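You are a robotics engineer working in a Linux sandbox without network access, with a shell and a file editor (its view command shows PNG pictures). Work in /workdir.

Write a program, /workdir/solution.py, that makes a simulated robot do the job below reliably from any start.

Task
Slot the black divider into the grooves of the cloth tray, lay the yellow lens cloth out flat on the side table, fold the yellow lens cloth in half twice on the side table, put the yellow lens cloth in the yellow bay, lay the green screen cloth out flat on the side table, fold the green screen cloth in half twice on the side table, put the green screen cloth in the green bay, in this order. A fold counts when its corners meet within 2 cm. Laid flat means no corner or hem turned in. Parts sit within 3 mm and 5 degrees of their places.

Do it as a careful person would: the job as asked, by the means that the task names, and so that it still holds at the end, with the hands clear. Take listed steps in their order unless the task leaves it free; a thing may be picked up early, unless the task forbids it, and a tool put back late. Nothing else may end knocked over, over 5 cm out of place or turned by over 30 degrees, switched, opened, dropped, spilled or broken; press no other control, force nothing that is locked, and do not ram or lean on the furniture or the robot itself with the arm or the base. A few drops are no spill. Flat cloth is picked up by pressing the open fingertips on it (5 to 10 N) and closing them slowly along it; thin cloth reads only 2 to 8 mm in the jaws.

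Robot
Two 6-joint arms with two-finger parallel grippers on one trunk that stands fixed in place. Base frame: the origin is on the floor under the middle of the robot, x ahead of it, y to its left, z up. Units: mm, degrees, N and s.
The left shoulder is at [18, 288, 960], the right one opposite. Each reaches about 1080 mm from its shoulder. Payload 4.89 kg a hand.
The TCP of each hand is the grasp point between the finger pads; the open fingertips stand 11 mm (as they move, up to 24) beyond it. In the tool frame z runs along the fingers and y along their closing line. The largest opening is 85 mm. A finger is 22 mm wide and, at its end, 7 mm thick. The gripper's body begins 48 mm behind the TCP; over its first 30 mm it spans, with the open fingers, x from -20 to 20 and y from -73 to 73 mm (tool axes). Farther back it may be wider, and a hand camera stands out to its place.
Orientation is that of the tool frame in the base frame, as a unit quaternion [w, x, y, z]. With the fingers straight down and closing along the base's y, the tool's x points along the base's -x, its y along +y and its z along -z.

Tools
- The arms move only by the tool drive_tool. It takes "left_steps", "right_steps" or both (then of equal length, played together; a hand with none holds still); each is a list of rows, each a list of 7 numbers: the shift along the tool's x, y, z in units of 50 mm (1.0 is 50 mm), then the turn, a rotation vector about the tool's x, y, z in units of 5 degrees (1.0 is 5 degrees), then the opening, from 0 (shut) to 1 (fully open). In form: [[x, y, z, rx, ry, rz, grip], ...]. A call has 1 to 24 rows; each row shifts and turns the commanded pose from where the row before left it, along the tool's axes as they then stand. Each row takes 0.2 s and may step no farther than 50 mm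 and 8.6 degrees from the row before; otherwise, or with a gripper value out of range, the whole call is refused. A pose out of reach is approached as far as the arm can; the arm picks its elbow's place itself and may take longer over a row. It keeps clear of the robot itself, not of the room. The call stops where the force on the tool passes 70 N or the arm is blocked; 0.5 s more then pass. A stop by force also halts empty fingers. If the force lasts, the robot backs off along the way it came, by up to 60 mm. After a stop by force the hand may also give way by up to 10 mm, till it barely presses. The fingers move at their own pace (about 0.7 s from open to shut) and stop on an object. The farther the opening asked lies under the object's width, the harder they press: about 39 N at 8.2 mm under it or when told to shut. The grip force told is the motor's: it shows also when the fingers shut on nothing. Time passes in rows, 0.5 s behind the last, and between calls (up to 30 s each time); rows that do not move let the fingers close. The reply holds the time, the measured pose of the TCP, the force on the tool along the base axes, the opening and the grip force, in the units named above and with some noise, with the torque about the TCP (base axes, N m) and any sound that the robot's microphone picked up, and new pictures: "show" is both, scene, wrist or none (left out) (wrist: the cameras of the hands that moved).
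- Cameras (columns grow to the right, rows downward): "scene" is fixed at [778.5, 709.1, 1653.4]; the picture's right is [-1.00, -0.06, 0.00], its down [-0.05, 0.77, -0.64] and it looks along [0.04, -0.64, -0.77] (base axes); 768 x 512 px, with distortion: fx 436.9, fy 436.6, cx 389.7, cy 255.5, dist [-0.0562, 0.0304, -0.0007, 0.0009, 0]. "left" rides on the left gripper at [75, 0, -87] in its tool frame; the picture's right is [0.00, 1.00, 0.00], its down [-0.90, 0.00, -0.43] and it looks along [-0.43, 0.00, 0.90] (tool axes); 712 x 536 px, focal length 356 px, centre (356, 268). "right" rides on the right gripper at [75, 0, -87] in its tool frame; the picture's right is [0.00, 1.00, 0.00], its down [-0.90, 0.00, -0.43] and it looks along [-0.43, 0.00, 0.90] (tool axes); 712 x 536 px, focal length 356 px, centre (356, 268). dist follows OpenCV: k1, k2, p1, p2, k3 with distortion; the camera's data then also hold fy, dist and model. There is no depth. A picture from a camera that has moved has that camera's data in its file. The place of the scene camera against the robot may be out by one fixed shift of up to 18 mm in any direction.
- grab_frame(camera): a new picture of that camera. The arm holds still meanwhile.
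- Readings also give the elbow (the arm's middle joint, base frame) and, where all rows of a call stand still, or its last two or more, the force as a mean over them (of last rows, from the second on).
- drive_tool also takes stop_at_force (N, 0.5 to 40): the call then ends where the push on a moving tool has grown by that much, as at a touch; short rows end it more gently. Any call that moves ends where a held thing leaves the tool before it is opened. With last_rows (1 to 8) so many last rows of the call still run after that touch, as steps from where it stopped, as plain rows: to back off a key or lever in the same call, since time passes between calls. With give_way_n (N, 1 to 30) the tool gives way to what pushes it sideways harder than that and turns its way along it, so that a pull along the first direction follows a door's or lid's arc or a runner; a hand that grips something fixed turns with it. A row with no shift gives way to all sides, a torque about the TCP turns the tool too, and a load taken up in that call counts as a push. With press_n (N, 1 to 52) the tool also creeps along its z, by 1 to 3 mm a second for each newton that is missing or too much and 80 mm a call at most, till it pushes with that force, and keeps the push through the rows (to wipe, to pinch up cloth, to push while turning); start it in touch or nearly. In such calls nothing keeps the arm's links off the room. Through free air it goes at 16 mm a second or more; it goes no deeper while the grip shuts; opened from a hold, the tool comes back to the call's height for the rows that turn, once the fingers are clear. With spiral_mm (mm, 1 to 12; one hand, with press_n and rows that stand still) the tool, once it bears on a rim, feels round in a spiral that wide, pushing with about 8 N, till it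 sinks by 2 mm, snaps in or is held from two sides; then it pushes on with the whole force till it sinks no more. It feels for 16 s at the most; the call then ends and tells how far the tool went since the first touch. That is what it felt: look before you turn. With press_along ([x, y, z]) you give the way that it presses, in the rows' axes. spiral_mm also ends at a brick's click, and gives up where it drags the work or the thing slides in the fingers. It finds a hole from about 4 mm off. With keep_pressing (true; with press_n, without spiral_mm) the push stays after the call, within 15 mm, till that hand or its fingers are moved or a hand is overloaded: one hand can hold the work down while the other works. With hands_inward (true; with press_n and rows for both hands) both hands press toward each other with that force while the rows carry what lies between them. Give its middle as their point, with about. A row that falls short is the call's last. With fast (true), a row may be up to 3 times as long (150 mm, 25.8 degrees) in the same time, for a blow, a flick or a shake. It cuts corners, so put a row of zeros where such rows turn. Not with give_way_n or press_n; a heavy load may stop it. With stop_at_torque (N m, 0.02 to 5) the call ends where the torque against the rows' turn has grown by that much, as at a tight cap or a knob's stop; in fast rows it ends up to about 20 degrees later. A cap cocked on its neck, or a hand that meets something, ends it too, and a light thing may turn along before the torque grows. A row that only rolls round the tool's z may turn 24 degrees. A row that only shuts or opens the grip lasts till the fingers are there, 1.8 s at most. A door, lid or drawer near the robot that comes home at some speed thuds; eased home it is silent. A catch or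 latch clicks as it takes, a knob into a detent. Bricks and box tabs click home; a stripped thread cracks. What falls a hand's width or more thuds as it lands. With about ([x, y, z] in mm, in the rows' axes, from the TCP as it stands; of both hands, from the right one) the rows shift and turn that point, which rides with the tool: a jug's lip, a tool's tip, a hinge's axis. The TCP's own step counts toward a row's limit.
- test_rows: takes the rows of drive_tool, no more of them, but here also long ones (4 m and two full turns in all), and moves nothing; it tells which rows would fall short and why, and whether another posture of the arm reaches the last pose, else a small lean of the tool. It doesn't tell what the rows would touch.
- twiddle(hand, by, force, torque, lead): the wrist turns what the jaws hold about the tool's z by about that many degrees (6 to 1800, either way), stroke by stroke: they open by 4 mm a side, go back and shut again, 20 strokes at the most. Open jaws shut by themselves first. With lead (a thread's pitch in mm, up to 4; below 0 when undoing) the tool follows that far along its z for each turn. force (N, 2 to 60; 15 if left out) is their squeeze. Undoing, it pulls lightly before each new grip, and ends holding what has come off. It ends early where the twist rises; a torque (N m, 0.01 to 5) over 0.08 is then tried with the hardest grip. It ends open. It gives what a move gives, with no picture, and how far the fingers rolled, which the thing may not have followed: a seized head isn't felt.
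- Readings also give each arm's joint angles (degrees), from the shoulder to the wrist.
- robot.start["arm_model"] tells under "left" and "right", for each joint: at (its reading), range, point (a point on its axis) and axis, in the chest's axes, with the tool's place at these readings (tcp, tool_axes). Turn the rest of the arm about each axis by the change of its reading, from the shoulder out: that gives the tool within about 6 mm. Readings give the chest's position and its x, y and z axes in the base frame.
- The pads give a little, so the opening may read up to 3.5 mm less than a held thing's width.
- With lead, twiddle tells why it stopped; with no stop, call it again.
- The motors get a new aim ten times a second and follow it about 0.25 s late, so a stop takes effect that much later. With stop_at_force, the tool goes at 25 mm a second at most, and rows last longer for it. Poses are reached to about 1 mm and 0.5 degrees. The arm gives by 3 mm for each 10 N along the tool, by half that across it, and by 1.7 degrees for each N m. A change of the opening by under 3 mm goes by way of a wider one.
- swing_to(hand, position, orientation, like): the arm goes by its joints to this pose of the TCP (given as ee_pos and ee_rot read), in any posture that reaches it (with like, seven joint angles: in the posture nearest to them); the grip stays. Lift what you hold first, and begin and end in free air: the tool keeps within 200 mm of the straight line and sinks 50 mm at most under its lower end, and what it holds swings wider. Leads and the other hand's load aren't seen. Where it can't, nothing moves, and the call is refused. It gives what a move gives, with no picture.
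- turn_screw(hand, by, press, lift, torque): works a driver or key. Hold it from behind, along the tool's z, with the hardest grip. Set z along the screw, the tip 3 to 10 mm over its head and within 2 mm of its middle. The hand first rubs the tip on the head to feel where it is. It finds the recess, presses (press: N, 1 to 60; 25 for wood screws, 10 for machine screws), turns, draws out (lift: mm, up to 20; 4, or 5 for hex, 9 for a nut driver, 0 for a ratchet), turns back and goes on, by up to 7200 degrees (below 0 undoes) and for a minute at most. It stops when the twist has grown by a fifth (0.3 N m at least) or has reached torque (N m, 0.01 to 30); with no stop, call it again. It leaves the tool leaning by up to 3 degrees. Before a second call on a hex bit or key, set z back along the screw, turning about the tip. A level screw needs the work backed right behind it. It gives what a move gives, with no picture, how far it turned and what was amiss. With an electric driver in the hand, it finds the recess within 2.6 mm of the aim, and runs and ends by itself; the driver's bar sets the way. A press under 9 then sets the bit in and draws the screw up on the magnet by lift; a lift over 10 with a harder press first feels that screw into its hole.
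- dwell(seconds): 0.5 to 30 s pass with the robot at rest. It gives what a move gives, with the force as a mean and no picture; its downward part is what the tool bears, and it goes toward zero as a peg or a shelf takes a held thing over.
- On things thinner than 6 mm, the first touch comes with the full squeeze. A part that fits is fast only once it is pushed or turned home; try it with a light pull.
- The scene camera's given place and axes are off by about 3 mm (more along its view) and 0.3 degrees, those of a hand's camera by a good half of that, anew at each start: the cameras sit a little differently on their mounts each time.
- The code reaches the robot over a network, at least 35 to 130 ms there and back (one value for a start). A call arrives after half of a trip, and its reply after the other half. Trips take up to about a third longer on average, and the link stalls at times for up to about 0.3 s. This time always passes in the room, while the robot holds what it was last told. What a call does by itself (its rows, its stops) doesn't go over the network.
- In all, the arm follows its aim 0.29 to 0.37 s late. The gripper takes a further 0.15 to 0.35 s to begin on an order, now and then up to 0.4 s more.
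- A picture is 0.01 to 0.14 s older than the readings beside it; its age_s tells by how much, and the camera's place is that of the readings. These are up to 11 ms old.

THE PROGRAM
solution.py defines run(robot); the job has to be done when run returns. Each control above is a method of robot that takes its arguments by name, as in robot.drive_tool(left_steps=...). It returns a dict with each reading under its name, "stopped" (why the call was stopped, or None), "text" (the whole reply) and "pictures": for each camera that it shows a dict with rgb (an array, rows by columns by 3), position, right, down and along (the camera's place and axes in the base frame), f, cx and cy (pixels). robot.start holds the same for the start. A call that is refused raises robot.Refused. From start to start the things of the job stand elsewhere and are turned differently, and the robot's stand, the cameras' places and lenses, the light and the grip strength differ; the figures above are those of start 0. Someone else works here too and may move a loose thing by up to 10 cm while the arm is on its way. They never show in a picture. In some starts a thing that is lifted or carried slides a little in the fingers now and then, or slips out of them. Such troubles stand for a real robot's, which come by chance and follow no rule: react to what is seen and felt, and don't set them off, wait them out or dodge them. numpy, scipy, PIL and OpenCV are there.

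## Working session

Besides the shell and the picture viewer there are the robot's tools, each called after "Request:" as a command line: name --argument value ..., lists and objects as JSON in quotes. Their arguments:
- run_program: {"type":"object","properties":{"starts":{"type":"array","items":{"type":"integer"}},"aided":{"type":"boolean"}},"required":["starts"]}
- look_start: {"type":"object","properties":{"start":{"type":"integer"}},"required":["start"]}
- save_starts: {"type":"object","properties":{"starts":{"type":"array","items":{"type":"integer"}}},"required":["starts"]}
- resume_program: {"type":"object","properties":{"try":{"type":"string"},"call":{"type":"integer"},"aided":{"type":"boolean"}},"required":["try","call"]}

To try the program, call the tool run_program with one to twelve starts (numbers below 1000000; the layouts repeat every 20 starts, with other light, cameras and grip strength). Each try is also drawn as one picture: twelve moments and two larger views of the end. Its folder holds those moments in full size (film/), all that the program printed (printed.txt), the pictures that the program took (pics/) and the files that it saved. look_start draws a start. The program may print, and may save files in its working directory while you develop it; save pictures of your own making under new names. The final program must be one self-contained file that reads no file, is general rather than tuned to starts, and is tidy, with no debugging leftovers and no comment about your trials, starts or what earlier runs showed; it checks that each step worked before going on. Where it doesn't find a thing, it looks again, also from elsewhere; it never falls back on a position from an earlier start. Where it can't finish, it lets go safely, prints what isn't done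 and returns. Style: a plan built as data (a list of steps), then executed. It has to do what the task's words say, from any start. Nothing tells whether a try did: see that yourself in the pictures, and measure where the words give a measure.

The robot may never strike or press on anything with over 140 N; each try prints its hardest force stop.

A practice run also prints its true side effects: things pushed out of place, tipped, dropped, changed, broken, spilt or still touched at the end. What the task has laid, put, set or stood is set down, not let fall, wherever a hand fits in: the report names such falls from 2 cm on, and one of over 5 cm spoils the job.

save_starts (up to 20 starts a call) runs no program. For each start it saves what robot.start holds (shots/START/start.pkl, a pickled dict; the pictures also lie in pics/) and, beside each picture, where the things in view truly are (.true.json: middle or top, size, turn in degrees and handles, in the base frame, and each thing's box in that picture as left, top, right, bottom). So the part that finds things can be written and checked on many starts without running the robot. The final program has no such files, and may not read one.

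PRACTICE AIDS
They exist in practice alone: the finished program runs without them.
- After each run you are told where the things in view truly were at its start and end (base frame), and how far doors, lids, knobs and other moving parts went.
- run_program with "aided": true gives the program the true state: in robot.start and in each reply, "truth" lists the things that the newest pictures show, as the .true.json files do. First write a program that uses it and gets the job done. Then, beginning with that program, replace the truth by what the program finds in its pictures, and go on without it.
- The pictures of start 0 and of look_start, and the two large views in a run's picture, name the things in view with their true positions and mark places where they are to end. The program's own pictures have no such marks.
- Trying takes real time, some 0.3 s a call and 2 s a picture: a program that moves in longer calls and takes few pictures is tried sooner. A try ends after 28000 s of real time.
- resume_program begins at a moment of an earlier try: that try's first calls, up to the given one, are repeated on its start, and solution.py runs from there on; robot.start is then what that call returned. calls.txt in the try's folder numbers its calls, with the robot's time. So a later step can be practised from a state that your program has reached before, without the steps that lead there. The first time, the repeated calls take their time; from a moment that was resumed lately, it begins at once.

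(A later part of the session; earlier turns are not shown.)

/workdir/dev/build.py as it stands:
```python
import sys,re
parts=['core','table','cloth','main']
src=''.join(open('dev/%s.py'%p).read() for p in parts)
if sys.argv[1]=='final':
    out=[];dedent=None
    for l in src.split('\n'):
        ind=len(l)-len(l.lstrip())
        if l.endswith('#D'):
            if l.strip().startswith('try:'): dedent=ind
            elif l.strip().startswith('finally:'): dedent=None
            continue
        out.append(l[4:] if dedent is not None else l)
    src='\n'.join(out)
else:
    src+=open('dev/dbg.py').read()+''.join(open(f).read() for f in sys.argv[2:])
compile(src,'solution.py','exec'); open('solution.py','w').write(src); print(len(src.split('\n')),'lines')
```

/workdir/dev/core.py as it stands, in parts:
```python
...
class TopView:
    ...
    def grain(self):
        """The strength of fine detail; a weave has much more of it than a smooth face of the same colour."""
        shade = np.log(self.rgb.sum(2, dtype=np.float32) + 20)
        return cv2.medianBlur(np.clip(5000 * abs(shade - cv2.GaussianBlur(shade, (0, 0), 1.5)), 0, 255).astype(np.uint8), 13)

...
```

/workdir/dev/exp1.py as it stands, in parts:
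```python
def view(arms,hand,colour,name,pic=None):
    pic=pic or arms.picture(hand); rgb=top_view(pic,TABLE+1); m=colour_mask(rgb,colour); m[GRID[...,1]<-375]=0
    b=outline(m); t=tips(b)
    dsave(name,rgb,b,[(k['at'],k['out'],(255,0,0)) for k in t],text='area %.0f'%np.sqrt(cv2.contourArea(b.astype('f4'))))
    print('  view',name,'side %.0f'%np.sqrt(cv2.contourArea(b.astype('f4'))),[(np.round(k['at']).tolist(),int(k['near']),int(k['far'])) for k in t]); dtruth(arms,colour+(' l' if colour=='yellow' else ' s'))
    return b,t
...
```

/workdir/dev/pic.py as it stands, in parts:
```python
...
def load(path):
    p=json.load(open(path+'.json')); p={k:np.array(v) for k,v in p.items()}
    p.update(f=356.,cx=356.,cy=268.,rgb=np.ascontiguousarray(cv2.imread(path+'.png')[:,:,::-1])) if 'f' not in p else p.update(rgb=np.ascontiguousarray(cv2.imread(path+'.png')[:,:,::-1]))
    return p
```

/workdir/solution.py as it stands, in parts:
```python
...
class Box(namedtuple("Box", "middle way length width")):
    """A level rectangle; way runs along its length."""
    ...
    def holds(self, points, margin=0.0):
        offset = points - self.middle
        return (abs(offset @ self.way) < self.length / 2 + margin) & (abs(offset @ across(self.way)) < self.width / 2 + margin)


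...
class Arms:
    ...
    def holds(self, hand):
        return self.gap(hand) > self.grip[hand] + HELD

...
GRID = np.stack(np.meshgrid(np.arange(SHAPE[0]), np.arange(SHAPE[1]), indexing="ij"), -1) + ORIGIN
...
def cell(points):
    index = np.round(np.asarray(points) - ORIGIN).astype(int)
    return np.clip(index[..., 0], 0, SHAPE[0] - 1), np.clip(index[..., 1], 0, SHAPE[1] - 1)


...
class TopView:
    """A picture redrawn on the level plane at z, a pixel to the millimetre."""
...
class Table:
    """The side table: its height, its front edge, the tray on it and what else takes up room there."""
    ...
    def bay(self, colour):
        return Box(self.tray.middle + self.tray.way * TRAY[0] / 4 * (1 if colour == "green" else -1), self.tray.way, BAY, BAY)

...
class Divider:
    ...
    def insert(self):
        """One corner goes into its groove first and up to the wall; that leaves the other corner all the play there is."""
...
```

```bash
cd /workdir && sed -n 290,541p dev/cloth.py; cat dev/fake.py
```

```text
        arms, table = self.arms, self.table
        holder, worst, opening = self.pick_up(view), 0.0, 38.0
        self.trail(holder)
        for _ in range(6):
            hand, held = OTHER[holder], arms.tip(holder)[:2]
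            corners = self.peek(hand, (table.edge + 125, table.spot + SIDE[hand] * 60)).corners
            reach = {c: norm(c.at - held) / CLOTH for c in corners
                     if SIDE[hand] * (c.at - held)[1] > 60 and self.can_pinch({hand: c.grip(0)})}
            tip = max(reach, key=reach.get, default=None)
            if tip is None or reach[tip] < 0.62:
                self.bunched.append(held)
                raise Setback("the cloth hangs bunched")
            say("  trail length %.0f flaw %.1f worst %.1f" % (reach[tip] * CLOTH, tip.flaw, worst))  #D
            diagonal = reach[tip] > 1.1
            neighbours = [c for c in reach if 0.6 + 0.02 * min(c.flaw, 4) < reach[c] < 1.03 and c.flaw < max(worst, 2.5 * diagonal)]
            if neighbours:
                corner = min(neighbours, key=lambda c: c.flaw + c.at[0] / 15)
                yaw = np.clip(self.hem_yaws({hand: corner.at, holder: held})[hand], -90, 90)
                say("NOTE N%.1f" % corner.flaw)  #D
                if self.pinch({hand: corner.grip(yaw)}, opening):
                    self.lay_down()
                    self.bunched = []
                    return
                opening = OPENING
            elif self.pinch({hand: tip.grip(0)}):
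                yaws = {h: SIDE[h] * 80 for h in HANDS} if diagonal else self.level_yaws()
                width = self.stretch(yaws, 215 if diagonal else 140)
                self.drape(width, yaws, 220 if diagonal else 238, 4)
                table.let_go({holder: np.zeros(2)})
                holder, worst = hand, 9.0 if width > CLOTH else 4.0
        raise Setback("no two neighbouring corners were found")

    def hem_ends(self, view):
        """Grips on two corners with one straight hem between them, if the view shows any; the near hem is best."""
        pairs, shortest = [], 160 if view.side > 180 else CLOTH - 20
        if view.is_sheet() and view.missing[[0, 3]].max() < 22:
            pairs.append((-1.0, [(view.tips[k], view.outs[k]) for k in (0, 3)]))
        for a, b in itertools.combinations(view.corners, 2):
            length, way = norm(b.at - a.at), unit(b.at - a.at)
            aligned = min(max(hem @ way for hem in a.hems), max(-hem @ way for hem in b.hems))
            if shortest < length < CLOTH + 14 and aligned > 0.9 and max(a.flaw, b.flaw) < (4 if view.side < 222 else 9):
                cost = a.flaw + b.flaw + abs(length - CLOTH) / 8 + 3 * abs(way[0]) + (a.at[0] + b.at[0]) / 70
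                pairs.append((cost, [(c.at, c.out) for c in (a, b)]))
        for _, ends in sorted(pairs, key=lambda pair: pair[0]):
            ends = dict(zip(HANDS, sorted(ends, key=lambda end: -end[0][1])))
            yaws = self.hem_yaws({h: edge for h, (edge, _) in ends.items()})
            grips = {h: Grip(edge, out, jaw_yaw(out, yaws[h])) for h, (edge, out) in ends.items()}
            if abs(yaws["left"] + 90) < 65 and self.can_pinch(grips):
                return grips
        return None

    def corner_grips(self, view, corners, inside=(0, 0, 0, 0)):
        """Grips at corners of a sheet: the left hand for the left ones, the camera outward."""
        hands, yaws = ("right", "right", "left", "left"), (135, 45, -45, -135)
        return {hands[k]: Grip(view.quad[k] - inside[k] * view.outs[k], view.outs[k], jaw_yaw(view.outs[k], yaws[k])) for k in corners}

    def make_room(self):
        """Move the other cloth back toward the tray if it reaches into the work spot."""
        table = self.table
        self.clearings += 1
        view = self.see(next(table.overviews()), colour=self.other)
        place = view and self.handle(view)
        if place is not None and (table.away * (view.border[:, 1] - table.spot)).max() > -150:
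            say("NOTE room")  #D
            self.carry_heap(place, table.tray.middle + (0, table.away * 160))

    def lay_out(self):
        """One round toward a flat cloth: fetch it, open it up, lay it anew by a hem, or stroke out its corners."""
        table, view = self.table, self.view or self.look()
        best, mends, self.best, self.mends = self.best, self.mends, 0.0, 0
        if view is None:
            self.fetch(None)
            return
        curled = [k for k in range(4) if view.missing[k] > 6]
        if view.is_sheet() and view.side > CLOTH - 13 and curled and mends % 3 < 2:
            say("NOTE iron", curled)  #D
            self.best, self.mends = best, mends + 1
            self.iron(self.corner_grips(view, curled, np.minimum(2 * view.missing + 24, 60)))
            return
        hopeful = view.side > best + 5 or view.is_sheet() and mends < 15
        grips = self.hem_ends(view) if hopeful else None
        if grips:
            say("NOTE relay")  #D
            self.best, self.mends = max(best, view.side), mends + 3 - mends % 3
            self.grasp(grips)
            self.lay_down(norm(self.arms.tip("left") - self.arms.tip("right")) + 2)
        else:
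            intruding = self.foreign & ~table.tray.holds(GRID, 30) & (abs(GRID[..., 1] - table.spot) < 140)
            if intruding.sum() > 1000 and self.clearings < 3:
                self.make_room()
                view = self.look() or view
            self.open_up(view)

    def lies_flat(self):
        """Flat, clear of other things and square enough to the table to be folded there."""
        view = self.look()
        return bool(view and view.is_flat() and view.quad[:, 0].min() > self.table.edge + 3
                    and abs(unit(view.quad[1] - view.quad[0])[1]) < 0.26 and self.can_pinch(self.corner_grips(view, (1, 2)))
                    and self.is_free(view.quad[[2, 3]].mean(0), np.array([0.0, 1.0])))

    # -- folding

    def arch(self, starts, ends, peak, last, angles):
        """Carry the held edge along part of a half ellipse; starts and ends give each hand's place and yaw."""
        stages = []
        for angle in np.radians(angles):
            share, height = (1 - np.cos(angle)) / 2, last + (peak - last) * np.sin(angle)
            stages.append({h: self.at(h, p + share * (ends[h][0] - p), height, yaw + share * wrap(ends[h][1] - yaw))
                           for h, (p, yaw) in starts.items()})
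        return stages

    def slid(self, picture, tip, out):
        """How far a corner of the lower layer has moved from where its tip was."""
        points = GRID[grown(TopView(picture, self.table.z + 1).colour(self.colour), -1) & (norm(GRID - tip) < 50)]
        if len(points) < 200:
            return np.zeros(2)
        shift = points[points @ out > (points @ out).max() - 2].mean(0) + 2.5 * out - tip
        say("  slid", np.round(shift, 1))  #D
        return shift if 4 < norm(shift) < 45 else np.zeros(2)

    def fold_toward(self):
        """Both hands bring the far corners onto the near ones."""
        arms, view = self.arms, self.view
        near = self.corner_grips(view, (3, 0), [DEPTH] * 4)
        self.grasp(self.corner_grips(view, (2, 1)))
        starts = {h: (arms.tip(h)[:2], arms.yaw(h)) for h in HANDS}
        ends = {h: (grip.edge - (5, 0), grip.yaw) for h, grip in near.items()}
        *stages, last = self.arch(starts, ends, 80, 7, np.arange(24, 145, 20))
        pictures = arms.pictures(last, *stages, step=18, holding=HANDS)
        shifts = [self.slid(picture, view.tips[k], view.outs[k]) for picture, k in zip(pictures, (3, 0))]
        ends = {h: (ends[h][0] + (shift[0], np.mean(shifts, 0)[1]), ends[h][1]) for h, shift in zip(HANDS, shifts)}
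        arms.move(*self.arch(starts, ends, 80, 12, (162, 180)), step=12, holding=HANDS)
        self.table.let_go({h: 45 * grip.out for h, grip in near.items()})

    def left_end(self):
        quad = self.view.quad
        out = unit(quad[2] + quad[3] - quad[0] - quad[1])
        return Grip(quad[[2, 3]].mean(0), out, jaw_yaw(out, 0))

    def fold_across(self):
        """One hand takes both layers at the middle of the left end and lays them on the right end."""
        arms, hand, grip, goal = self.arms, "left", self.left_end(), self.view.quad[[0, 1]].mean(0)
        self.grasp({hand: grip})
        start, end = (arms.tip(hand)[:2], grip.yaw), (goal + (DEPTH - 5) * grip.out, grip.yaw)
        arms.move(*self.arch({hand: start}, {hand: end}, 72, 15, np.arange(20, 181, 20)), step=18, holding=[hand])
        self.table.let_go({hand: -50 * grip.out})

    def inspect(self, times):
        """A close look at the folded cloth."""
        table = self.table
        place = np.array([table.edge + 100, table.spot - 60 * (times - 1)])
        for higher in (0, 60):
            self.view = self.see([table.close_look("right" if times == 2 else "left", place, 160 + higher, 0)], 3.5 * times)
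            if self.view is None or norm(self.view.middle + (15, 0) - place) < 45:
                break
            place = self.view.middle + (15, 0)
        dview(self, self.view, "half" if times == 1 else "quarter")  #D
        return self.view

    def is_folded(self, times):
        return bool(self.inspect(times)) and self.view.is_folded(times) and (times == 2 or self.can_pinch({"left": self.left_end()}))

    # -- stowing

    def push_to_edge(self, view):
        """Slide the packet a little over the table's front edge; gives its outline there."""
        arms, table, hand = self.arms, self.table, "right"
        near, far = view.quad[[0, 3]].mean(0), view.quad[[1, 2]].mean(0)
        goal = table.edge - OVERHANG + far[0] - view.quad[0, 0]
        if far[0] > goal + 4:
            arms.move(*({hand: self.at(hand, far + (24, 0), height, 0)} for height in (60, 2)), gaps={hand: 56.0})
            arms.fingers({hand: [56.0] * 2}, press_n=3)
            arms.move({hand: arms.shifted(hand, (goal + 11 - arms.tip(hand)[0], 0, 0))}, step=8, press_n=3)
            arms.move({hand: arms.shifted(hand, (6, 0, 40))}, step=20)
        return self.peek(hand, (table.edge + 45, near[1])).quad

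    def take_packet(self, quad):
        """Clamp the four corners where they jut over the table's edge, one finger from below, and lift the packet by them."""
        arms, table, hand = self.arms, self.table, "right"
        inward = unit(quad[2] - quad[0])
        place, yaw = quad[0] + inward * (table.edge - 7 - quad[0, 0]) / inward[0], jaw_yaw(inward, 135)
        if not 27 < (place - quad[0]) @ inward < 55:
            raise Setback("the packet does not lie at the table's edge")

        def scoop(back, height):
            return {hand: self.at(hand, place - back * inward, height, yaw, lean=SCOOP * inward)}
        arms.move(scoop(70, 90), scoop(55, -10), gaps={hand: FULL_GAP})
        arms.move(scoop(0, -10), step=20)
        dshots(arms, "scoop", [hand])  #D
        arms.move(scoop(0, 5), step=4, gaps={hand: 45.0})
        arms.fingers({hand: [20.0, 0.0]})
        g0 = arms.gap(hand)  #D
        above = place + (60, 0)
        arms.move(scoop(-10, 50), {hand: self.at(hand, above, 210, yaw)}, step=20, holding=[hand])
        say("PINCH stow", [("r", g0, arms.gap(hand))], "bite %.0f" % ((place - quad[0]) @ inward))  #D
        picture = arms.pictures({"left": self.at("left", above + (0, 320), 230, -90)}, gaps={"left": FULL_GAP}, holding=[hand])[0]
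        dpic("hang", picture)  #D
        if TopView(picture, table.z).colour(self.colour)[cell(patch(above + (0, 10), toward(0), 140, 100))].sum() > 20:
            raise Setback("not all layers are in the jaws")

    def lay_in_bay(self):
        """Draw the hanging packet in over one corner of the bay and along its diagonal."""
        arms, hand, bay = self.arms, "right", self.table.bay(self.colour)
        ahead = bay.way * np.sign(bay.way[0])
        way, middle = -unit(ahead + across(ahead)), bay.middle + 6 * ahead
        trailing = 12 if self.colour == "yellow" else 0

        def over(along, height):
            return {hand: self.at(hand, middle + along * way, height, jaw_yaw(way, 135), lean=-trailing * way)}
        arms.move(over(-140, 190), step=30, rest=1, holding=[hand])
        arms.move(over(-100, 100), over(-33, 66), over(42, FLOOR + 12), step=12, holding=[hand])
        dshots(arms, "down", [hand])  #D
        arms.fingers({hand: 20.0})
        arms.move(over(53, 26), over(60, 60), over(62, 120), step=12)

    def stow(self):
        table, view, self.view = self.table, self.view, None
        empty = TopView(table.sight_tray(), table.z + FLOOR)
        self.bare = self.bare or np.median(empty.grain()[table.bay(self.colour).holds(GRID, -20)])
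        self.take_packet(self.push_to_edge(view))
        self.lay_in_bay()

    def in_tray(self, picture):
        """Where the cloth shows inside the tray; on a floor of its own colour it shows by its weave."""
        table = self.table
        view = TopView(picture, table.z + FLOOR + 6)
        floor = table.bay(self.colour).holds(GRID, 10) & (view.grain() <= 1.7 * (self.bare or 255))
        found = regions(grown(view.colour(self.colour) & view.seen & table.tray.holds(GRID) & ~floor, -8), 500)
        return grown(found[0], 8) if found else None

    def find_in_tray(self):
        """A place to take the cloth by, well clear of the tray's walls."""
        table = self.table
        region = self.in_tray(table.over_tray())
        if region is None:
            raise Setback(f"the {self.colour} cloth is not in view")
        middle = GRID[region].mean(0)
        bay = min(map(table.bay, COLOURS), key=lambda bay: norm(bay.middle - middle))
        return bay.middle + unit(middle - bay.middle) * min(norm(middle - bay.middle), 25)

    def is_stowed(self):
        """It lies in its bay, still a small square, and nothing of it hangs over the rim or the divider."""
        table, bay = self.table, self.table.bay(self.colour)
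        picture = table.over_tray()
        dbay(self, picture)  #D
        rim, region = TopView(picture, table.z + RIM), self.in_tray(picture)
        if region is None or (rim.colour(self.colour) & rim.seen & bay.holds(GRID, 40) & ~bay.holds(GRID, 10)).sum() > 150:
            say("BAY none or over the rim")  #D
            return False
        box = Box.around(GRID[region])
        say("BAY %.0f %.0f fill %.2f" % (box.length, box.width, region.sum() / box.length / box.width))  #D
        return bay.holds(box.middle) and CLOTH / 2 - 20 < box.width and box.length < CLOTH / 2 + 32
# kinematic stand-in for the robot: catches typos, bad rows and unreachable places
import pickle,os,sys,glob,numpy as np,tempfile
from scipy.spatial.transform import Rotation as Rt
W='/workdir/'
g={}; os.chdir(tempfile.mkdtemp(prefix='fake')); exec(compile(open(W+'solution.py').read(),'solution.py','exec'),g); globals().update(g)
class Fake:
    class Refused(Exception): pass
    def __init__(s):
        s.start=pickle.load(open(sorted(glob.glob(W+'shots/*/start.pkl'))[0],'rb')); s.n=dict(s.start); s.pics=None; s.thick=5.0
    def drive_tool(s,show='none',**k):
        for h in ('left','right'):
            rows=k.get(h+'_steps')
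            if not rows: continue
            assert len(rows)<=24
            w,x,y,z=s.n[h+'_ee_rot']; R=Rt.from_quat([x,y,z,w]); p=np.array(s.n[h+'_ee_pos'],float)
            for r in rows:
                assert np.linalg.norm(r[:3])<=1 and np.linalg.norm(r[3:6])*5<=8.6 and 0<=r[6]<=1,r
                p=p+R.apply(np.array(r[:3])*50); R=R*Rt.from_rotvec(np.array(r[3:6])*5,degrees=True)
            x,y,z,w=R.as_quat(); s.n.update({h+'_ee_pos':p.tolist(),h+'_ee_rot':[w,x,y,z],h+'_finger_gap':max(rows[-1][6]*85,s.thick)})
        s.n['clock']+=0.2*len(k.get('left_steps') or k.get('right_steps'))+0.7
        return dict(s.n,stopped=None,text='',pictures=s.pics)
    def grab_frame(s,camera): return dict(pictures=s.pics)
def world(colour='yellow'):
    r=Fake(); t=Table(Arms(r)); t.z=740.0; t.edge=610.0; t.spot=-55.0; t.tray=Box(np.array([820.,-455]),np.array([1.,0]),*TRAY); t.tray_hand='right'; t.away=1.0; t.felt=True
    t.taken=np.zeros(SHAPE,bool); t.top=(GRID[...,0]>610)&(GRID[...,0]<1110)&(GRID[...,1]>-565)&(GRID[...,1]<495); t.cloths=np.zeros(SHAPE,bool); t.camera_error=np.zeros(3)
    return r,t,Cloth(t,colour)
def show(r,name):
    p=pickle.load(open(W+'runs/'+name,'rb'))['pictures']; r.pics=dict(left=p[0],right=p[-1]); return p
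```

```bash
cd /workdir && sed -n 1,300p dev/table.py
```

```text
# ---------------------------------------------------------------- table and tray

TRAY = (340.0, 168.0)
BAY = 162.0
FLOOR, RIM = 4.0, 40.0
VANTAGES = ((690, 190, 0), (760, 320, 20), (640, 120, -20), (720, 250, 60))  # ahead, aside and higher


class Table:
    """The side table: its height, its front edge, the tray on it and what else takes up room there."""

    def __init__(self, arms):
        self.arms = arms
        self.felt = False
        self.camera_error = None

    def at(self, hand, place, height, yaw, **options):
        return self.arms.pose(hand, [*place, self.z + height], yaw, **options)

    def aside(self, hand):
        return self.at(hand, (self.edge + 10, self.spot + SIDE[hand] * 340), 260, 0)

    def height(self, hand):
        return self.arms.tip(hand)[2] - self.z

    def overviews(self):
        """Pairs of pictures of the whole table, each from another place."""
        for ahead, aside, higher in VANTAGES:
            poses = {h: self.arms.pose(h, [ahead, SIDE[h] * aside, self.arms.base[h][2] + 170 + higher], 0) for h in HANDS}
            yield self.arms.pictures(poses, gaps=dict.fromkeys(HANDS, FULL_GAP))

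    def survey(self):
        for pictures in self.overviews():
            self.z = self.level_of(pictures)
            if self.chart(pictures):
                self.feel_height()
                self.felt = self.chart(pictures)
                return
        raise Setback("the table with the tray is not in view")

    @staticmethod
    def level_of(pictures):
        """The height at which two pictures match best."""
        def match(z):
            grid = GRID[::4, ::4]
            (a, seen), (b, also) = (sample(picture, np.dstack([grid, np.full(grid.shape[:2], z)])) for picture in pictures)
            a, b = (cv2.Laplacian(cv2.GaussianBlur(np.log(rgb + 10.0), (0, 0), 1.5), -1)[grown(seen & also, -5)] for rgb in (a, b))
            return (a * b).sum() / np.sqrt((a * a).sum() * (b * b).sum() + 1e-9)
        rough = max(np.arange(600.0, 950.0, 8.0), key=match)
        return max(rough + np.arange(-7.0, 8.0), key=match)

    def chart(self, pictures):
        views = [TopView(picture, self.z) for picture in pictures]
        top = regions(grown(np.any([v.wood & (v.value > 0.8 * v.light) for v in views], 0), -3), 40000)
        self.tray = self.find_tray(views)
        if not (top and self.tray):
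            return False
        top = grown(top[0], 3)
        self.edge = float(np.median(GRID[top.argmax(0), 0, 0][top.any(0)])) - 0.5
        self.top = (GRID[..., 0] > self.edge) & Box.around(GRID[top]).holds(GRID)
        self.tray_hand = "right" if self.tray.middle[1] < 0 else "left"
        self.away = -SIDE[self.tray_hand]
        self.taken = np.zeros(SHAPE, bool)
        self.note(views)
        self.spot = self.find_spot()
        say("TABLE z %.1f edge %.1f spot %.0f" % (self.z, self.edge, self.spot), self.tray)  #D
        return True

    def feel_height(self):
        hand, place = OTHER[self.tray_hand], (self.edge + 30, self.clear_place(50, 50, self.spot))
        self.arms.move({hand: self.at(hand, place, 35, 0)}, gaps={hand: 0.0})
        if not self.arms.touch(hand, self.at(hand, place, -25, 0), press=3):
            raise Setback("the table was not felt where it was seen")
        self.z = self.arms.tip(hand)[2]
        self.arms.move({hand: self.at(hand, place, 120, 0)}, {hand: self.aside(hand)})

    def note(self, views):
        """Keep track of where the two cloths lie, and where other things do."""
        things = agreed(views, [~v.wood & ~grown(v.colour("yellow") | v.colour("green"), 8) for v in views])
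        self.taken &= ~np.any([v.wood for v in views], 0)
        self.taken |= grown(grown(things & self.top & ~self.tray.holds(GRID, 10), -3), 3)
        self.cloths = agreed(views, [v.colour("yellow") | v.colour("green") for v in views])

    def in_the_way(self):
        return self.taken | self.tray.holds(GRID)

    def clear_place(self, depth, length, near):
        """The nearest y at which a stretch along the front edge is free."""
        strip = (GRID[:, 0, 0] > self.edge + 6) & (GRID[:, 0, 0] < self.edge + depth)
        busy = (self.in_the_way() | self.cloths | ~self.top)[strip].sum(0) > 3
        free = GRID[0, np.convolve(busy, np.ones(length), "same") == 0, 1]
        if not len(free):
            raise Setback("there is no room along the table's edge")
        return float(free[np.argmin(abs(free - near))])

    def find_spot(self):
        """The y of the work spot: as far from the tray as the nearest wide thing beyond it allows."""
        strip = (GRID[:, 0, 0] > self.edge + 20) & (GRID[:, 0, 0] < self.edge + 250)
        wide = grown(grown(self.taken, -40), 40) | ~self.top
        beyond = self.away * (GRID[0, :, 1] - self.tray.middle[1])
        room = beyond[wide[strip].any(0) & (beyond > 450)].min(initial=700)
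        return float(self.tray.middle[1] + self.away * (room - 172))

    @staticmethod
    def find_tray(views):
        """The pair of a yellow and a green square that lie side by side; way points to the green one."""
        found = []
        for view in views:
            squares = [[(Box.around(GRID[r]), r.sum()) for r in regions(view.colour(colour), 9000)] for colour in COLOURS]
            for (yellow, filled), (green, also) in itertools.product(*squares):
                line = green.middle - yellow.middle
                ragged = 2 - filled / (yellow.length * yellow.width) - also / (green.length * green.width)
                found.append((abs(norm(line) - TRAY[0] / 2) / 50 + 3 * ragged, (yellow.middle + green.middle) / 2, unit(line)))
        cost, middle, way = min(found, key=lambda pair: pair[0], default=(9, None, None))
        return Box(middle, way, *TRAY) if cost < 1.2 else None

    def tray_yaw(self):
        """The yaw at which the jaws close along the tray, with the camera on the side away from the work spot."""
        return jaw_yaw(self.tray.way, self.away * 90)

    def close_look(self, hand, place, height, yaw, **options):
        """One hand's picture from above a place, the other hand out of the way."""
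        poses = {hand: self.at(hand, place, height, yaw), OTHER[hand]: self.aside(OTHER[hand])}
        if norm(poses[OTHER[hand]][0] - self.arms.measured(OTHER[hand])[0]) < 20:
            del poses[OTHER[hand]]
        picture = self.arms.pictures(poses, gaps={} if options.get("holding") else {hand: FULL_GAP}, **options)[0]
        if hand == self.tray_hand and self.camera_error is not None:
            picture = dict(picture, position=picture["position"] - self.arms.measured(hand)[1] @ self.camera_error)
        return picture

    def over_tray(self, yaw=None, higher=0, **options):
        yaw = self.tray_yaw() if yaw is None else yaw
        return self.close_look(self.tray_hand, self.tray.middle + 25 * toward(yaw), 165 + higher, yaw, **options)

    def sight_tray(self, yaw=None, **options):
        """Find the tray anew from above, by the rectangle of its two bay floors; gives the picture."""
        for higher in (0, 0, 120, 0):
            picture = self.over_tray(yaw, higher, **options)
            view = TopView(picture, self.z + FLOOR)
            tray = self.find_tray([view])
            if tray is None:
                continue
            floors = [r for colour in COLOURS for r in regions(view.colour(colour), 9000) if tray.holds(GRID[r].mean(0))]
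            quad = fit_quad(np.vstack([outline(floor) for floor in floors]))
            sides = np.roll(quad, -1, 0) - quad
            way = unit(sum(side * np.sign(side @ tray.way) for side in sides if abs(unit(side) @ tray.way) > 0.7))
            if norm(sides).min() > TRAY[1] or norm(sides).max() > TRAY[0] + 10:
                continue
            moved, self.tray = norm(quad.mean(0) - self.tray.middle), Box(quad.mean(0), way, *TRAY)
            say("  tray", np.round(self.tray.middle, 1), "%.2f" % heading(way), np.round(norm(sides), 1))  #D
            if moved < 15 and not higher:
                return picture
        raise Setback("the tray is not where it was")

    def measure_tray(self):
        """Two looks from opposite ways give the tray's true place and the camera's own error."""
        hand, yaw, seen = self.tray_hand, self.tray_yaw(), []
        for turn in (yaw - self.away * 180, yaw):
            self.arms.move({hand: self.at(hand, self.tray.middle, 165, yaw - self.away * 90)}, gaps={hand: FULL_GAP})
            self.sight_tray(turn)
            seen.append(self.tray.middle)
        error = (seen[1] - seen[0]) / 2
        if norm(error) > 6:
            raise Setback("the tray moved while it was measured")
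        self.camera_error = self.arms.measured(hand)[1].T @ np.append(error, 0)
        self.tray = self.tray._replace(middle=self.tray.middle - error)
        say("TRAY", self.tray, "error", self.camera_error)  #D

    def bay(self, colour):
        return Box(self.tray.middle + self.tray.way * TRAY[0] / 4 * (1 if colour == "green" else -1), self.tray.way, BAY, BAY)

    def let_go(self, sweeps):
        """Open a little, move level by the given shift, and rise."""
        arms = self.arms
        arms.fingers({h: min(arms.gap(h) + 20, FULL_GAP) for h in sweeps})
        arms.move(*({h: arms.shifted(h, [*sweep, rise]) for h, sweep in sweeps.items()} for rise in (0, 70)), step=18)

    def free_hands(self):
        """Set down whatever is still held, low over the work spot, and lift both hands off the table."""
        arms = self.arms
        if not self.felt:
            arms.move({h: arms.shifted(h, 100 * UP) for h in HANDS})
            return
        holders = sorted(filter(arms.holds, HANDS), key=self.height, reverse=True)
        carrier = holders[0] if holders and self.height(holders[0]) > 50 else None
        for hand in HANDS:
            if hand != carrier and (hand in holders or self.height(hand) < 100):
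                self.let_go({hand: np.zeros(2)})
        if carrier:
            yaw, x, side = arms.yaw(carrier), self.edge + 130, SIDE[carrier]
            arms.move({carrier: self.at(carrier, (max(arms.tip(carrier)[0], self.edge + 70), arms.tip(carrier)[1]), 320, yaw),
                       OTHER[carrier]: self.aside(OTHER[carrier])}, {carrier: self.at(carrier, (x, self.spot - side * 130), 320, yaw)},
                      {carrier: self.at(carrier, (x, self.spot + side * 70), 70, yaw)}, step=30)
            arms.touch(carrier, self.at(carrier, (x, self.spot + side * 90), 12, yaw))
            self.let_go({carrier: np.zeros(2)})

    def withdraw(self):
        self.free_hands()
        self.arms.move({h: self.aside(h) for h in HANDS})

    def hands_clear(self):
        return all(self.height(h) > 200 and not self.arms.holds(h) for h in HANDS)


# ---------------------------------------------------------------- divider and its stand

PLATE = (160.0, 46.0)
PLATE_TOP = FLOOR + PLATE[1]
STAND_WIDTH, STAND_TOP = 40.0, 14.0


def dark_lines(table, picture, height, width=LINE, shortest=0.8):
    """Lines over the table that are as long as the divider's edge, or as the slot in its stand; plainest first."""
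    view = TopView(picture, table.z + height)
    dark = view.lines(width) * view.seen * grown(table.top, 25)
    boxes = [Box.around(GRID[r]) for r in sorted(regions(dark > 0, 250), key=lambda r: -dark[r].sum() * dark[r].mean())]
    return [box for box in boxes if shortest < box.length / PLATE[0] < 1.15 and box.width < width and table.top[cell(box.middle)]]


def home_in(table, hand, box, near, detect):
    """Look down along a line, from above its middle, till it stays put; gives its outline and the picture."""
    for _ in range(4):
        yaw = jaw_yaw(across(box.way), near)
        if table.at(hand, box.middle, 150, yaw) is None:
            break
        picture = table.close_look(hand, box.middle, 150, yaw)
        before, box = box, next((line for line in detect(picture) if norm(line.middle - box.middle) < 130), None)
        say("  line", box and (np.round(box.middle, 1).tolist(), round(box.length), round(box.width)))  #D
        if box is None:
            break
        if norm(box.middle - before.middle) < 6 and abs(box.way @ before.way) > 0.995:
            return box, picture
    return None, None


def fit_plate(pictures, z, box):
    """The middle and the axes (length, width, thickness) of the plate that best covers what is black in the pictures."""
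    views = [TopView(picture, z) for picture in pictures]
    blacks = [cv2.GaussianBlur(2.0 * view.black() - view.seen, (0, 0), 1.5) for view in views]
    spots = np.array(list(itertools.product(np.linspace(-0.48, 0.48, 25) * PLATE[0], np.linspace(-0.45, 0.45, 10) * PLATE[1], [0])))

    def misfit(poses):
        axes = Rotation.from_euler("ZYX", poses.T[:, 3:], degrees=True).as_matrix()
        points, cover = poses.T[:, None, :3] + spots @ axes.transpose(0, 2, 1), 0.0
        for picture, black in zip(pictures, blacks):
            rays = points - picture["position"]
            scale = (z - picture["position"][2]) / rays[..., 2]
            area = abs((rays * axes[:, None, :, 2]).sum(2) / rays[..., 2]) * scale ** 2
            cover = cover + (black[cell(picture["position"][:2] + rays[..., :2] * scale[..., None])] * area).mean(1)
        return np.maximum(z - 3 - points[..., 2].min(1), 0) / 20 - cover

    middle, reach = np.array([*box.middle, z + 36, heading(box.way), 0, 0]), np.array([50, 50, 36, 20, 40, 100])
    best = differential_evolution(misfit, np.stack([middle - reach, middle + reach], 1), popsize=25, maxiter=150, tol=0.002,
                                  seed=0, polish=False, vectorized=True, updating="deferred")
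    say("FIT %.2f" % -best.fun, np.round(best.x, 1).tolist())  #D
    return (best.x[:3], Rotation.from_euler("ZYX", best.x[3:], degrees=True).as_matrix()) if best.fun < -0.4 else None


class Divider:
    """The black plate. It is held at its top edge, with its lower edge at self.reach beyond the fingertips."""

    def __init__(self, table):
        self.table, self.arms = table, table.arms
        self.reach = 24.0
        self.home = None

    @property
    def hand(self):
        return self.table.tray_hand

    def at(self, place, height, yaw, **options):
        return self.table.at(self.hand, place, height, yaw, **options)

    def along(self, way):
        return jaw_yaw(across(way), self.table.away * 90)

    def slot(self):
        if self.table.camera_error is None:
            self.table.measure_tray()
        self.take()
        self.insert()

    def sightings(self):
        """Black things of about the divider's size, then dark lines, as seen from one place after another."""
        table = self.table
        for pictures in table.overviews():
            table.note([TopView(picture, table.z) for picture in pictures])
            faces = [r for picture in pictures for r in regions(TopView(picture, table.z + 20).black() & grown(table.top, -5), 500)]
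            boxes = [Box.around(GRID[face]) for face in sorted(faces, key=lambda face: -face.sum())]
            boxes = [box for box in boxes if 90 < box.length < 210 and box.width < 65]
            boxes += [line for picture in pictures for line in dark_lines(table, picture, 20, 2 * LINE)]
            yield from [box for k, box in enumerate(boxes) if all(norm(box.middle - other.middle) > 25 for other in boxes[:k])][:3]

    def take(self):
        table, hand = self.table, self.hand
        for rough in self.sightings():
            edge, _ = home_in(table, hand, rough, table.away * 90, lambda picture: dark_lines(table, picture, PLATE_TOP, shortest=0.92))
            if edge and rough.width < 35 and (self.home is None or norm(edge.middle - self.home.middle) < 10):
```

```bash
cd /workdir && sed -n 300,540p dev/table.py
```

```text
            if edge and rough.width < 35 and (self.home is None or norm(edge.middle - self.home.middle) < 10):
                self.take_by_edge(np.append(edge.middle, table.z + PLATE_TOP), np.append(edge.way, 0), -UP, 34.0)
                self.home = self.home or edge
                return
            yaw = self.along(rough.way)
            places = [rough.middle + 30 * toward(yaw) + aside * across(rough.way) for aside in (110, 0, -110)]
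            pictures = [table.close_look(hand, place, 170, yaw) for place in places if self.at(place, 170, yaw)]
            dfit(self.arms, pictures, rough)  #D
            found = fit_plate(pictures, table.z, rough) if len(pictures) > 1 else None
            if found:
                self.take_fallen(*found)
                return
        raise Setback("the divider is not in view")

    def grip_axes(self, length, down):
        x = length * -np.sign(length[:2] @ toward(self.along(length[:2])))
        return np.stack([x, np.cross(down, x), down], 1)

    def take_by_edge(self, top, length, down, opening):
        arms, hand, axes, depth = self.arms, self.hand, self.grip_axes(length, down), 22.0
        arms.move(*({hand: (top - (TIP + clear) * down, axes)} for clear in (55, 8)), gaps={hand: opening})
        arms.touch(hand, (top - (TIP - depth) * down, axes))
        if (arms.tip(hand) - top) @ down > 6:
            arms.fingers({hand: 0.0})
        if not 1.5 < arms.gap(hand) < 4.5:
            raise Setback("the divider is not in the jaws")
        self.reach = PLATE[1] - depth
        arms.move({hand: arms.shifted(hand, 25 * UP)}, {hand: self.at(top[:2], top[2] - self.table.z + 45, arms.yaw(hand))},
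                  step=20, holding=[hand])

    def take_fallen(self, middle, axes):
        """A divider on its edge is taken by the upper one, a lying one by way of the table's edge."""
        length, width, face = (axes * np.where(axes[2] > 0, -1, 1)).T
        if width[2] < face[2]:
            self.take_by_edge(middle - width * PLATE[1] / 2, length, width, 40.0)
        else:
            self.take_by_width(middle, length, face)
            self.turn_upright()
        self.level()

    def take_by_width(self, middle, length, down):
        arms, hand, axes = self.arms, self.hand, self.grip_axes(length, down)
        arms.move(*({hand: (middle - (TIP + clear) * down, axes)} for clear in (80, 12)), gaps={hand: PLATE[1] + 12})
        arms.touch(hand, (middle - (TIP - 12) * down, axes))
        if (arms.tip(hand) - middle) @ down > 0:
            arms.fingers({hand: [PLATE[1] + 4, PLATE[1] - 10, PLATE[1] - 10]})
        if abs(arms.gap(hand) - PLATE[1]) > 5 or not arms.holds(hand):
            self.drag_clear(middle)
            raise Setback("the divider could not be gripped where it lay")
        arms.move({hand: self.at(middle[:2], 85, arms.yaw(hand))}, step=15, holding=[hand])

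    def drag_clear(self, middle):
        arms, table, hand = self.arms, self.table, self.hand
        table.let_go({hand: np.zeros(2)})
        yaw, line = arms.yaw(hand), (table.tray.middle if table.tray.holds(middle[:2]) else (table.edge + 120, table.spot)) - middle[:2]
        arms.move({hand: self.at(middle[:2], middle[2] - table.z + 15, yaw)}, gaps={hand: 0.0})
        arms.touch(hand, self.at(middle[:2], 0, yaw))
        arms.move({hand: arms.shifted(hand, [*(unit(line) * min(norm(line) / 2, 100)), 0])}, step=8, press_n=4)

    def turn_upright(self):
        """Lay the divider down so that it juts out over the table's edge, and take it there by its thickness."""
        arms, table, hand, yaw = self.arms, self.table, self.hand, self.table.away * 90
        y, jut, lean = table.clear_place(50, 190, table.spot), 17.0, 75.0
        place = (table.edge - jut + PLATE[1] / 2, y)
        arms.move(*({hand: self.at(place, height, yaw)} for height in (75, 14)), step=25, holding=[hand])
        arms.touch(hand, self.at(place, -8, yaw))
        arms.fingers({hand: PLATE[1] + 14})
        arms.move({hand: self.at(place, 70, yaw)})
        arms.move(*({hand: self.at((table.edge - back, y), height, yaw, lean=(lean, 0))}
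                    for back, height in ((70, 70), (50, 22), (2.5, 10))), gaps={hand: 40.0}, step=25)
        arms.fingers({hand: [28.0, 16.0, 6.0, 0.0]})
        dshots(arms, "edge", [hand])  #D
        if not 1.5 < arms.gap(hand) < 4.5:
            arms.move({hand: arms.shifted(hand, (-50, 0, 10))}, {hand: self.at(place, 100, yaw)}, gaps={hand: 40.0})
            raise Setback("the divider is not in the jaws")
        arms.move({hand: self.at((table.edge + 20, y), 60, yaw, lean=(lean, 0))},
                  {hand: self.at((table.edge + 35, y), 75, yaw)}, step=20, holding=[hand])

    def level(self):
        """Stand the held divider on the table: that squares it in the jaws and tells how far it sticks out."""
        arms, table, hand, yaw = self.arms, self.table, self.hand, self.table.away * 90
        place = (table.edge + 35, table.clear_place(50, 190, table.spot))
        arms.move(*({hand: self.at(place, height, yaw)} for height in (95, 70)), step=30, holding=[hand])
        arms.touch(hand, self.at(place, 5, yaw), force=10, press=12)
        self.reach = table.height(hand)
        say("LEVEL reach %.1f" % self.reach)  #D
        arms.move({hand: self.at(place, 70 + self.reach, yaw)}, step=25, holding=[hand])

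    def offset(self):
        """How far the held divider's middle lies from the fingers, toward the camera; its end is seen against a bay's floor."""
        table, yaw = self.table, self.table.tray_yaw()
        picture = table.close_look(self.hand, table.bay("yellow").middle + 75 * toward(yaw), RIM + self.reach + 25, yaw, holding=[self.hand])
        tip, axes = self.arms.tip(self.hand), self.arms.measured(self.hand)[1]
        top = tip - (PLATE[1] - self.reach) * axes[:, 2]
        lengths, widths = np.arange(45.0, 91.0, 0.25), np.arange(-9.0, 9.1, 0.5)
        rgb = sample(picture, top + lengths[:, None, None] * axes[:, 0] + widths[:, None] * axes[:, 1])[0].astype(float)
        yellow = rgb[..., 0] - rgb[..., 2]
        covered = (yellow < np.median(yellow) / 2).sum(1) > 2
        end, camera = lengths[0] + 0.25 * covered.sum(), (picture["position"] - top) @ axes
        if end < camera[0]:
            end = camera[0] + (end - camera[0]) * (1 - PLATE[1] / camera[2])
        say("  plate end %.1f" % end)  #D
        return end - PLATE[0] / 2

    def by_corner(self, offset, out, height, tilt):
        """The pose that has the divider's lower corner on the camera's side so far from the tray's middle, that end tilted down."""
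        table, yaw = self.table, self.table.tray_yaw()
        axes = tool_axes(yaw, tilt * toward(yaw))
        corner = np.append(table.tray.middle - out * toward(yaw), table.z + height)
        return corner - axes @ [offset + PLATE[0] / 2, 0.0, self.reach + TIP], axes

    def ease_in(self, pose):
        """Let a groove's funnel steer the hand, and take the groove to be where it led."""
        arms, tray = self.arms, self.table.tray
        arms.move({self.hand: pose}, step=1.2, turn=0.4, give_way_n=1, holding=[self.hand])
        self.table.tray = tray._replace(middle=tray.middle + tray.way * ((arms.measured(self.hand)[0] - pose[0])[:2] @ tray.way))

    def insert(self):
        """One corner goes into its groove first and up to the wall; that leaves the other corner all the play there is."""
        arms, table, hand, tilt = self.arms, self.table, self.hand, 4.5
        for nudge in (0, -2, 2, 0):
            table.sight_tray(holding=[hand])
            pose = partial(self.by_corner, self.offset())
            clear, flush = BAY / 2 - 4 + nudge, BAY / 2 + 1.5 + nudge
            arms.move(*({hand: pose(clear, RIM + above, tilt)} for above in (30, 8)), step=30, holding=[hand])
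            arms.move({hand: pose(clear, RIM + 2, tilt)}, step=3, holding=[hand])
            self.ease_in(pose(clear, RIM - 9, tilt))
            arms.move({hand: pose(flush, RIM - 9, tilt)}, step=2, holding=[hand])
            self.ease_in(pose(flush - 0.5, RIM - 12, 0))
            arms.touch(hand, arms.shifted(hand, (FLOOR + self.reach - 3 - table.height(hand)) * UP), force=5)
            arms.fingers({hand: [0.0] * 6}, press_n=8)
            say("INSERT", nudge, "depth %.1f" % (table.height(hand) - self.reach))  #D
            if table.height(hand) - self.reach < FLOOR + 4:
                table.let_go({hand: np.zeros(2)})
                return
            arms.move({hand: arms.shifted(hand, 65 * UP)}, step=20, holding=[hand])
            self.level()
        raise Setback("the divider does not go into the grooves")

    def seated(self):
        """Its top edge shows along the tray's middle, and both its ends are felt to be down."""
        arms, table, hand = self.arms, self.table, self.hand
        picture, tray, yaw = table.sight_tray(), table.tray, table.tray_yaw()
        widths = np.arange(-4.0, 4.1, 0.5)
        for end in (-1, 1):
            points = tray.middle + end * np.arange(15.0, 70.0)[:, None, None] * across(tray.way) + widths[:, None] * tray.way
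            value = sample(picture, np.dstack([points, np.full(points.shape[:2], table.z + PLATE_TOP)]))[0].max(2).mean(0)
            say("  seated line at %.1f contrast %.2f" % (widths[np.argmin(value)], value.min() / value.max()))  #D
            if abs(widths[np.argmin(value)]) > 3 or value.min() > 0.7 * value.max():
                return False
        for end in (-1, 1):
            place = tray.middle + end * 45 * across(tray.way)
            arms.move(*({hand: self.at(place, PLATE_TOP + clear, yaw)} for clear in (55, 32)), gaps={hand: 0.0})
            arms.touch(hand, self.at(place, PLATE_TOP - 8, yaw), press=8)
            error = table.height(hand) - PLATE_TOP
            say("  seated top %.1f" % error)  #D
            arms.move({hand: arms.shifted(hand, 50 * UP)})
            if abs(error) > 2.5:
                return False
        return True


class Stand:
    """The divider's empty stand. It is slid along the table's edge to make room, and slid back at the end."""

    def __init__(self, table, divider):
        self.table, self.arms, self.divider = table, table.arms, divider
        self.home = self.last = self.parking = None

    @property
    def hand(self):
        return OTHER[self.table.tray_hand]

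    def find(self):
        """The stand, by its slot; gives the picture."""
        table = self.table

        def guesses():
            yield from filter(None, [self.last or self.divider.home])
            for pictures in table.overviews():
                table.note([TopView(picture, table.z) for picture in pictures])
                yield from [line for picture in pictures for line in slots(picture)[:2]]

        def slots(picture):
            return [line for line in dark_lines(table, picture, STAND_TOP) if not table.tray.holds(line.middle, 20)]
        for guess in guesses():
            bar, picture = home_in(table, self.hand, guess, -table.away * 90, slots)
            if bar:
                self.last = bar._replace(way=bar.way * np.sign(bar.way[1]) * table.away)
                say("STAND", self.last)  #D
                return picture
        raise Setback("the divider's stand is not in view")

    def slide(self, picture, goal):
        arms, table, hand, stand = self.arms, self.table, self.hand, self.last
        view = TopView(picture, table.z)
        cloth = view.colour("yellow") | view.colour("green")
        grip = min((35, 60, 0, -35), key=lambda s: cloth[cell(patch(stand.middle + s * stand.way, stand.way, 34, 80))].sum() // 20)

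        def pose(box, height):
            return table.at(hand, box.middle + grip * box.way, height, jaw_yaw(across(box.way), -table.away * 90), level_jaws=True)
        arms.move(*({hand: pose(stand, height)} for height in (70, STAND_TOP + 4)), gaps={hand: STAND_WIDTH + 15})
        if arms.touch(hand, pose(stand, 3)) and table.height(hand) > STAND_TOP - 8:
            raise Setback("the fingers did not get round the stand")
        arms.fingers({hand: [STAND_WIDTH + 4, STAND_WIDTH - 10]})
        if abs(arms.gap(hand) - STAND_WIDTH) > 6:
            raise Setback("the stand is not in the jaws")
        height = table.height(hand)
        lane = [self.parking._replace(middle=np.array([self.parking.middle[0], box.middle[1] + 25 * table.away * (box is not self.parking)]))
                for box in (stand, goal)]
        arms.move(*({hand: pose(box, height)} for box in (*lane, goal)), step=24, holding=[hand])
        self.last = goal
        arms.fingers({hand: STAND_WIDTH + 15})
        arms.move({hand: arms.shifted(hand, 70 * UP)})

    def park(self):
        table, picture = self.table, self.find()
        self.home = self.home or self.last
        self.parking = self.parking or Box(np.array([table.edge + 38, table.clear_place(62, 200, table.spot + 385 * table.away)]),
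                                           np.array([0.0, table.away]), *self.last[2:])
        self.slide(picture, self.parking)

    def put_back(self):
        if self.parking:
            self.slide(self.find(), self.home)

    def is_at(self, goal):
        self.find()
        return norm(self.last.middle - goal.middle) < 20 and self.last.way @ goal.way > 0.98

    def is_parked(self):
        return self.parking is not None and self.is_at(self.parking)

    def is_back(self):
        return self.parking is None or self.is_at(self.home)
```

```bash
cd /workdir && python - <<'E'
import re
s=open('dev/cloth.py').read()
s=s.replace("(view.grain() <= 1.7 * (self.bare or 255))","(view.grain() <= 3.0 * (self.bare or 255))")
open('dev/cloth.py','w').write(s)
E
python dev/build.py dev && python dev/bay.py /tmp/a.png 'runs/016*/v*_bay.pkl' 'runs/018_start72[1356]/v*_bay.pkl' 'runs/018_start73*/v*_bay.pkl'; ls runs/*/v*_bay.pkl | wc -l
```

```text
1546 lines
17
```

View /tmp/a.png

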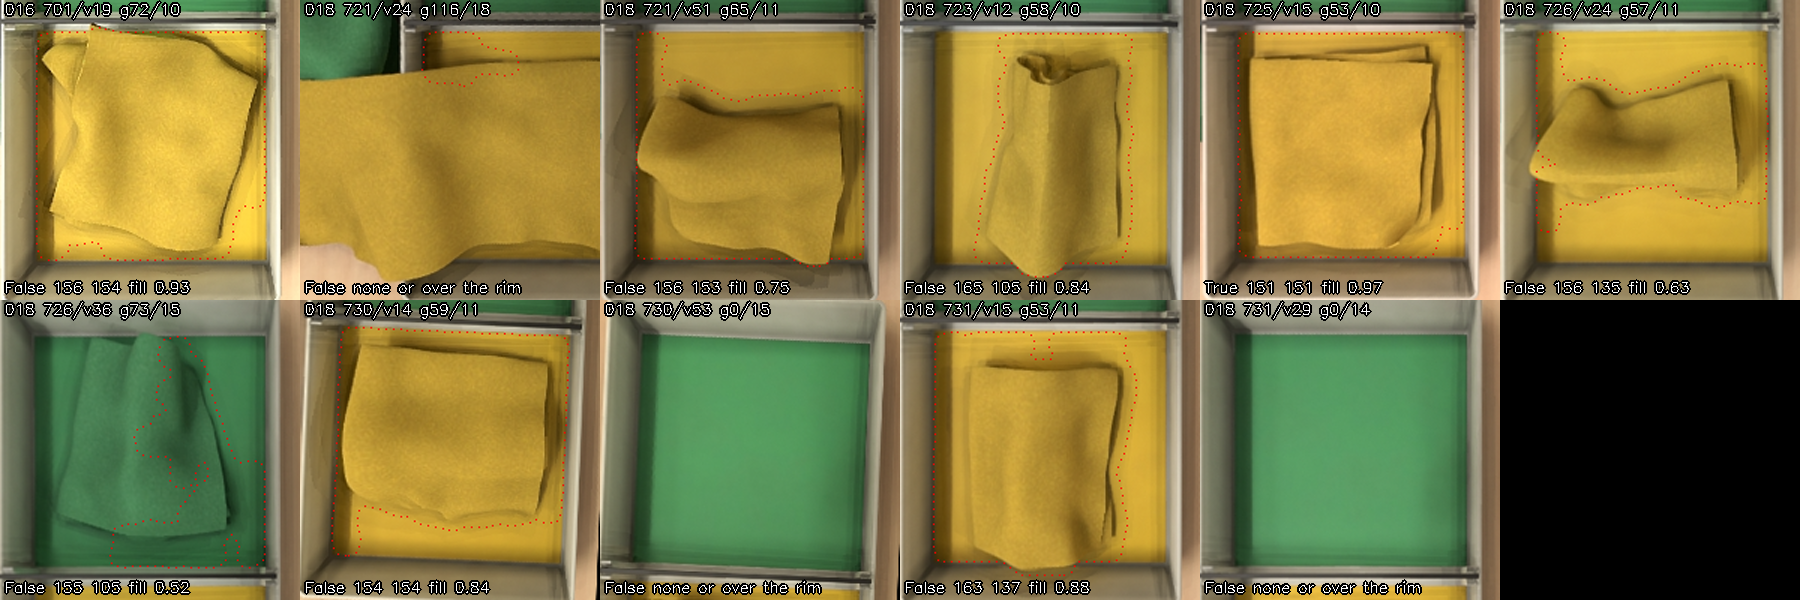

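```bash
cd /workdir && cat > /tmp/gr.py <<'E'
import sys,glob,pickle; sys.path.insert(0,'.')
from solution import *
rows=[]
for f in sorted(glob.glob('runs/*/v*_bay.pkl')):
    d=pickle.load(open(f,'rb')); col=d['colour']
    t=Table(None); t.tray=Box(*d['tray']); t.z=d['z']
    v=TopView(d['after'],t.z+10); i,j=cell(t.bay(col).middle); cut=lambda a:a[i-100:i+100,j-100:j+100][::-1,::-1]
    shade=np.log(v.rgb.sum(2,dtype=np.float32)+20)
    hp=shade-cv2.GaussianBlur(shade,(0,0),2.0)
    e=np.sqrt(np.maximum(cv2.cornerMinEigenVal(hp,5,ksize=3),0))
    e=cv2.medianBlur(np.clip(e*40000,0,255).astype(np.uint8),9)
    mid=np.median(e[t.bay(col).holds(GRID,-20)])
    g=cv2.cvtColor(cut(e).copy(),cv2.COLOR_GRAY2BGR); cv2.putText(g,'%.0f'%mid,(4,14),0,.5,(0,0,255),1)
    rows.append(np.vstack([cut(v.rgb)[:,:,::-1],g]))
while len(rows)%9: rows.append(rows[0]*0)
cv2.imwrite('/tmp/a.png',np.vstack([np.hstack(rows[i:i+9]) for i in range(0,len(rows),9)]))
E
python /tmp/gr.py
```

```text
(no output)
```

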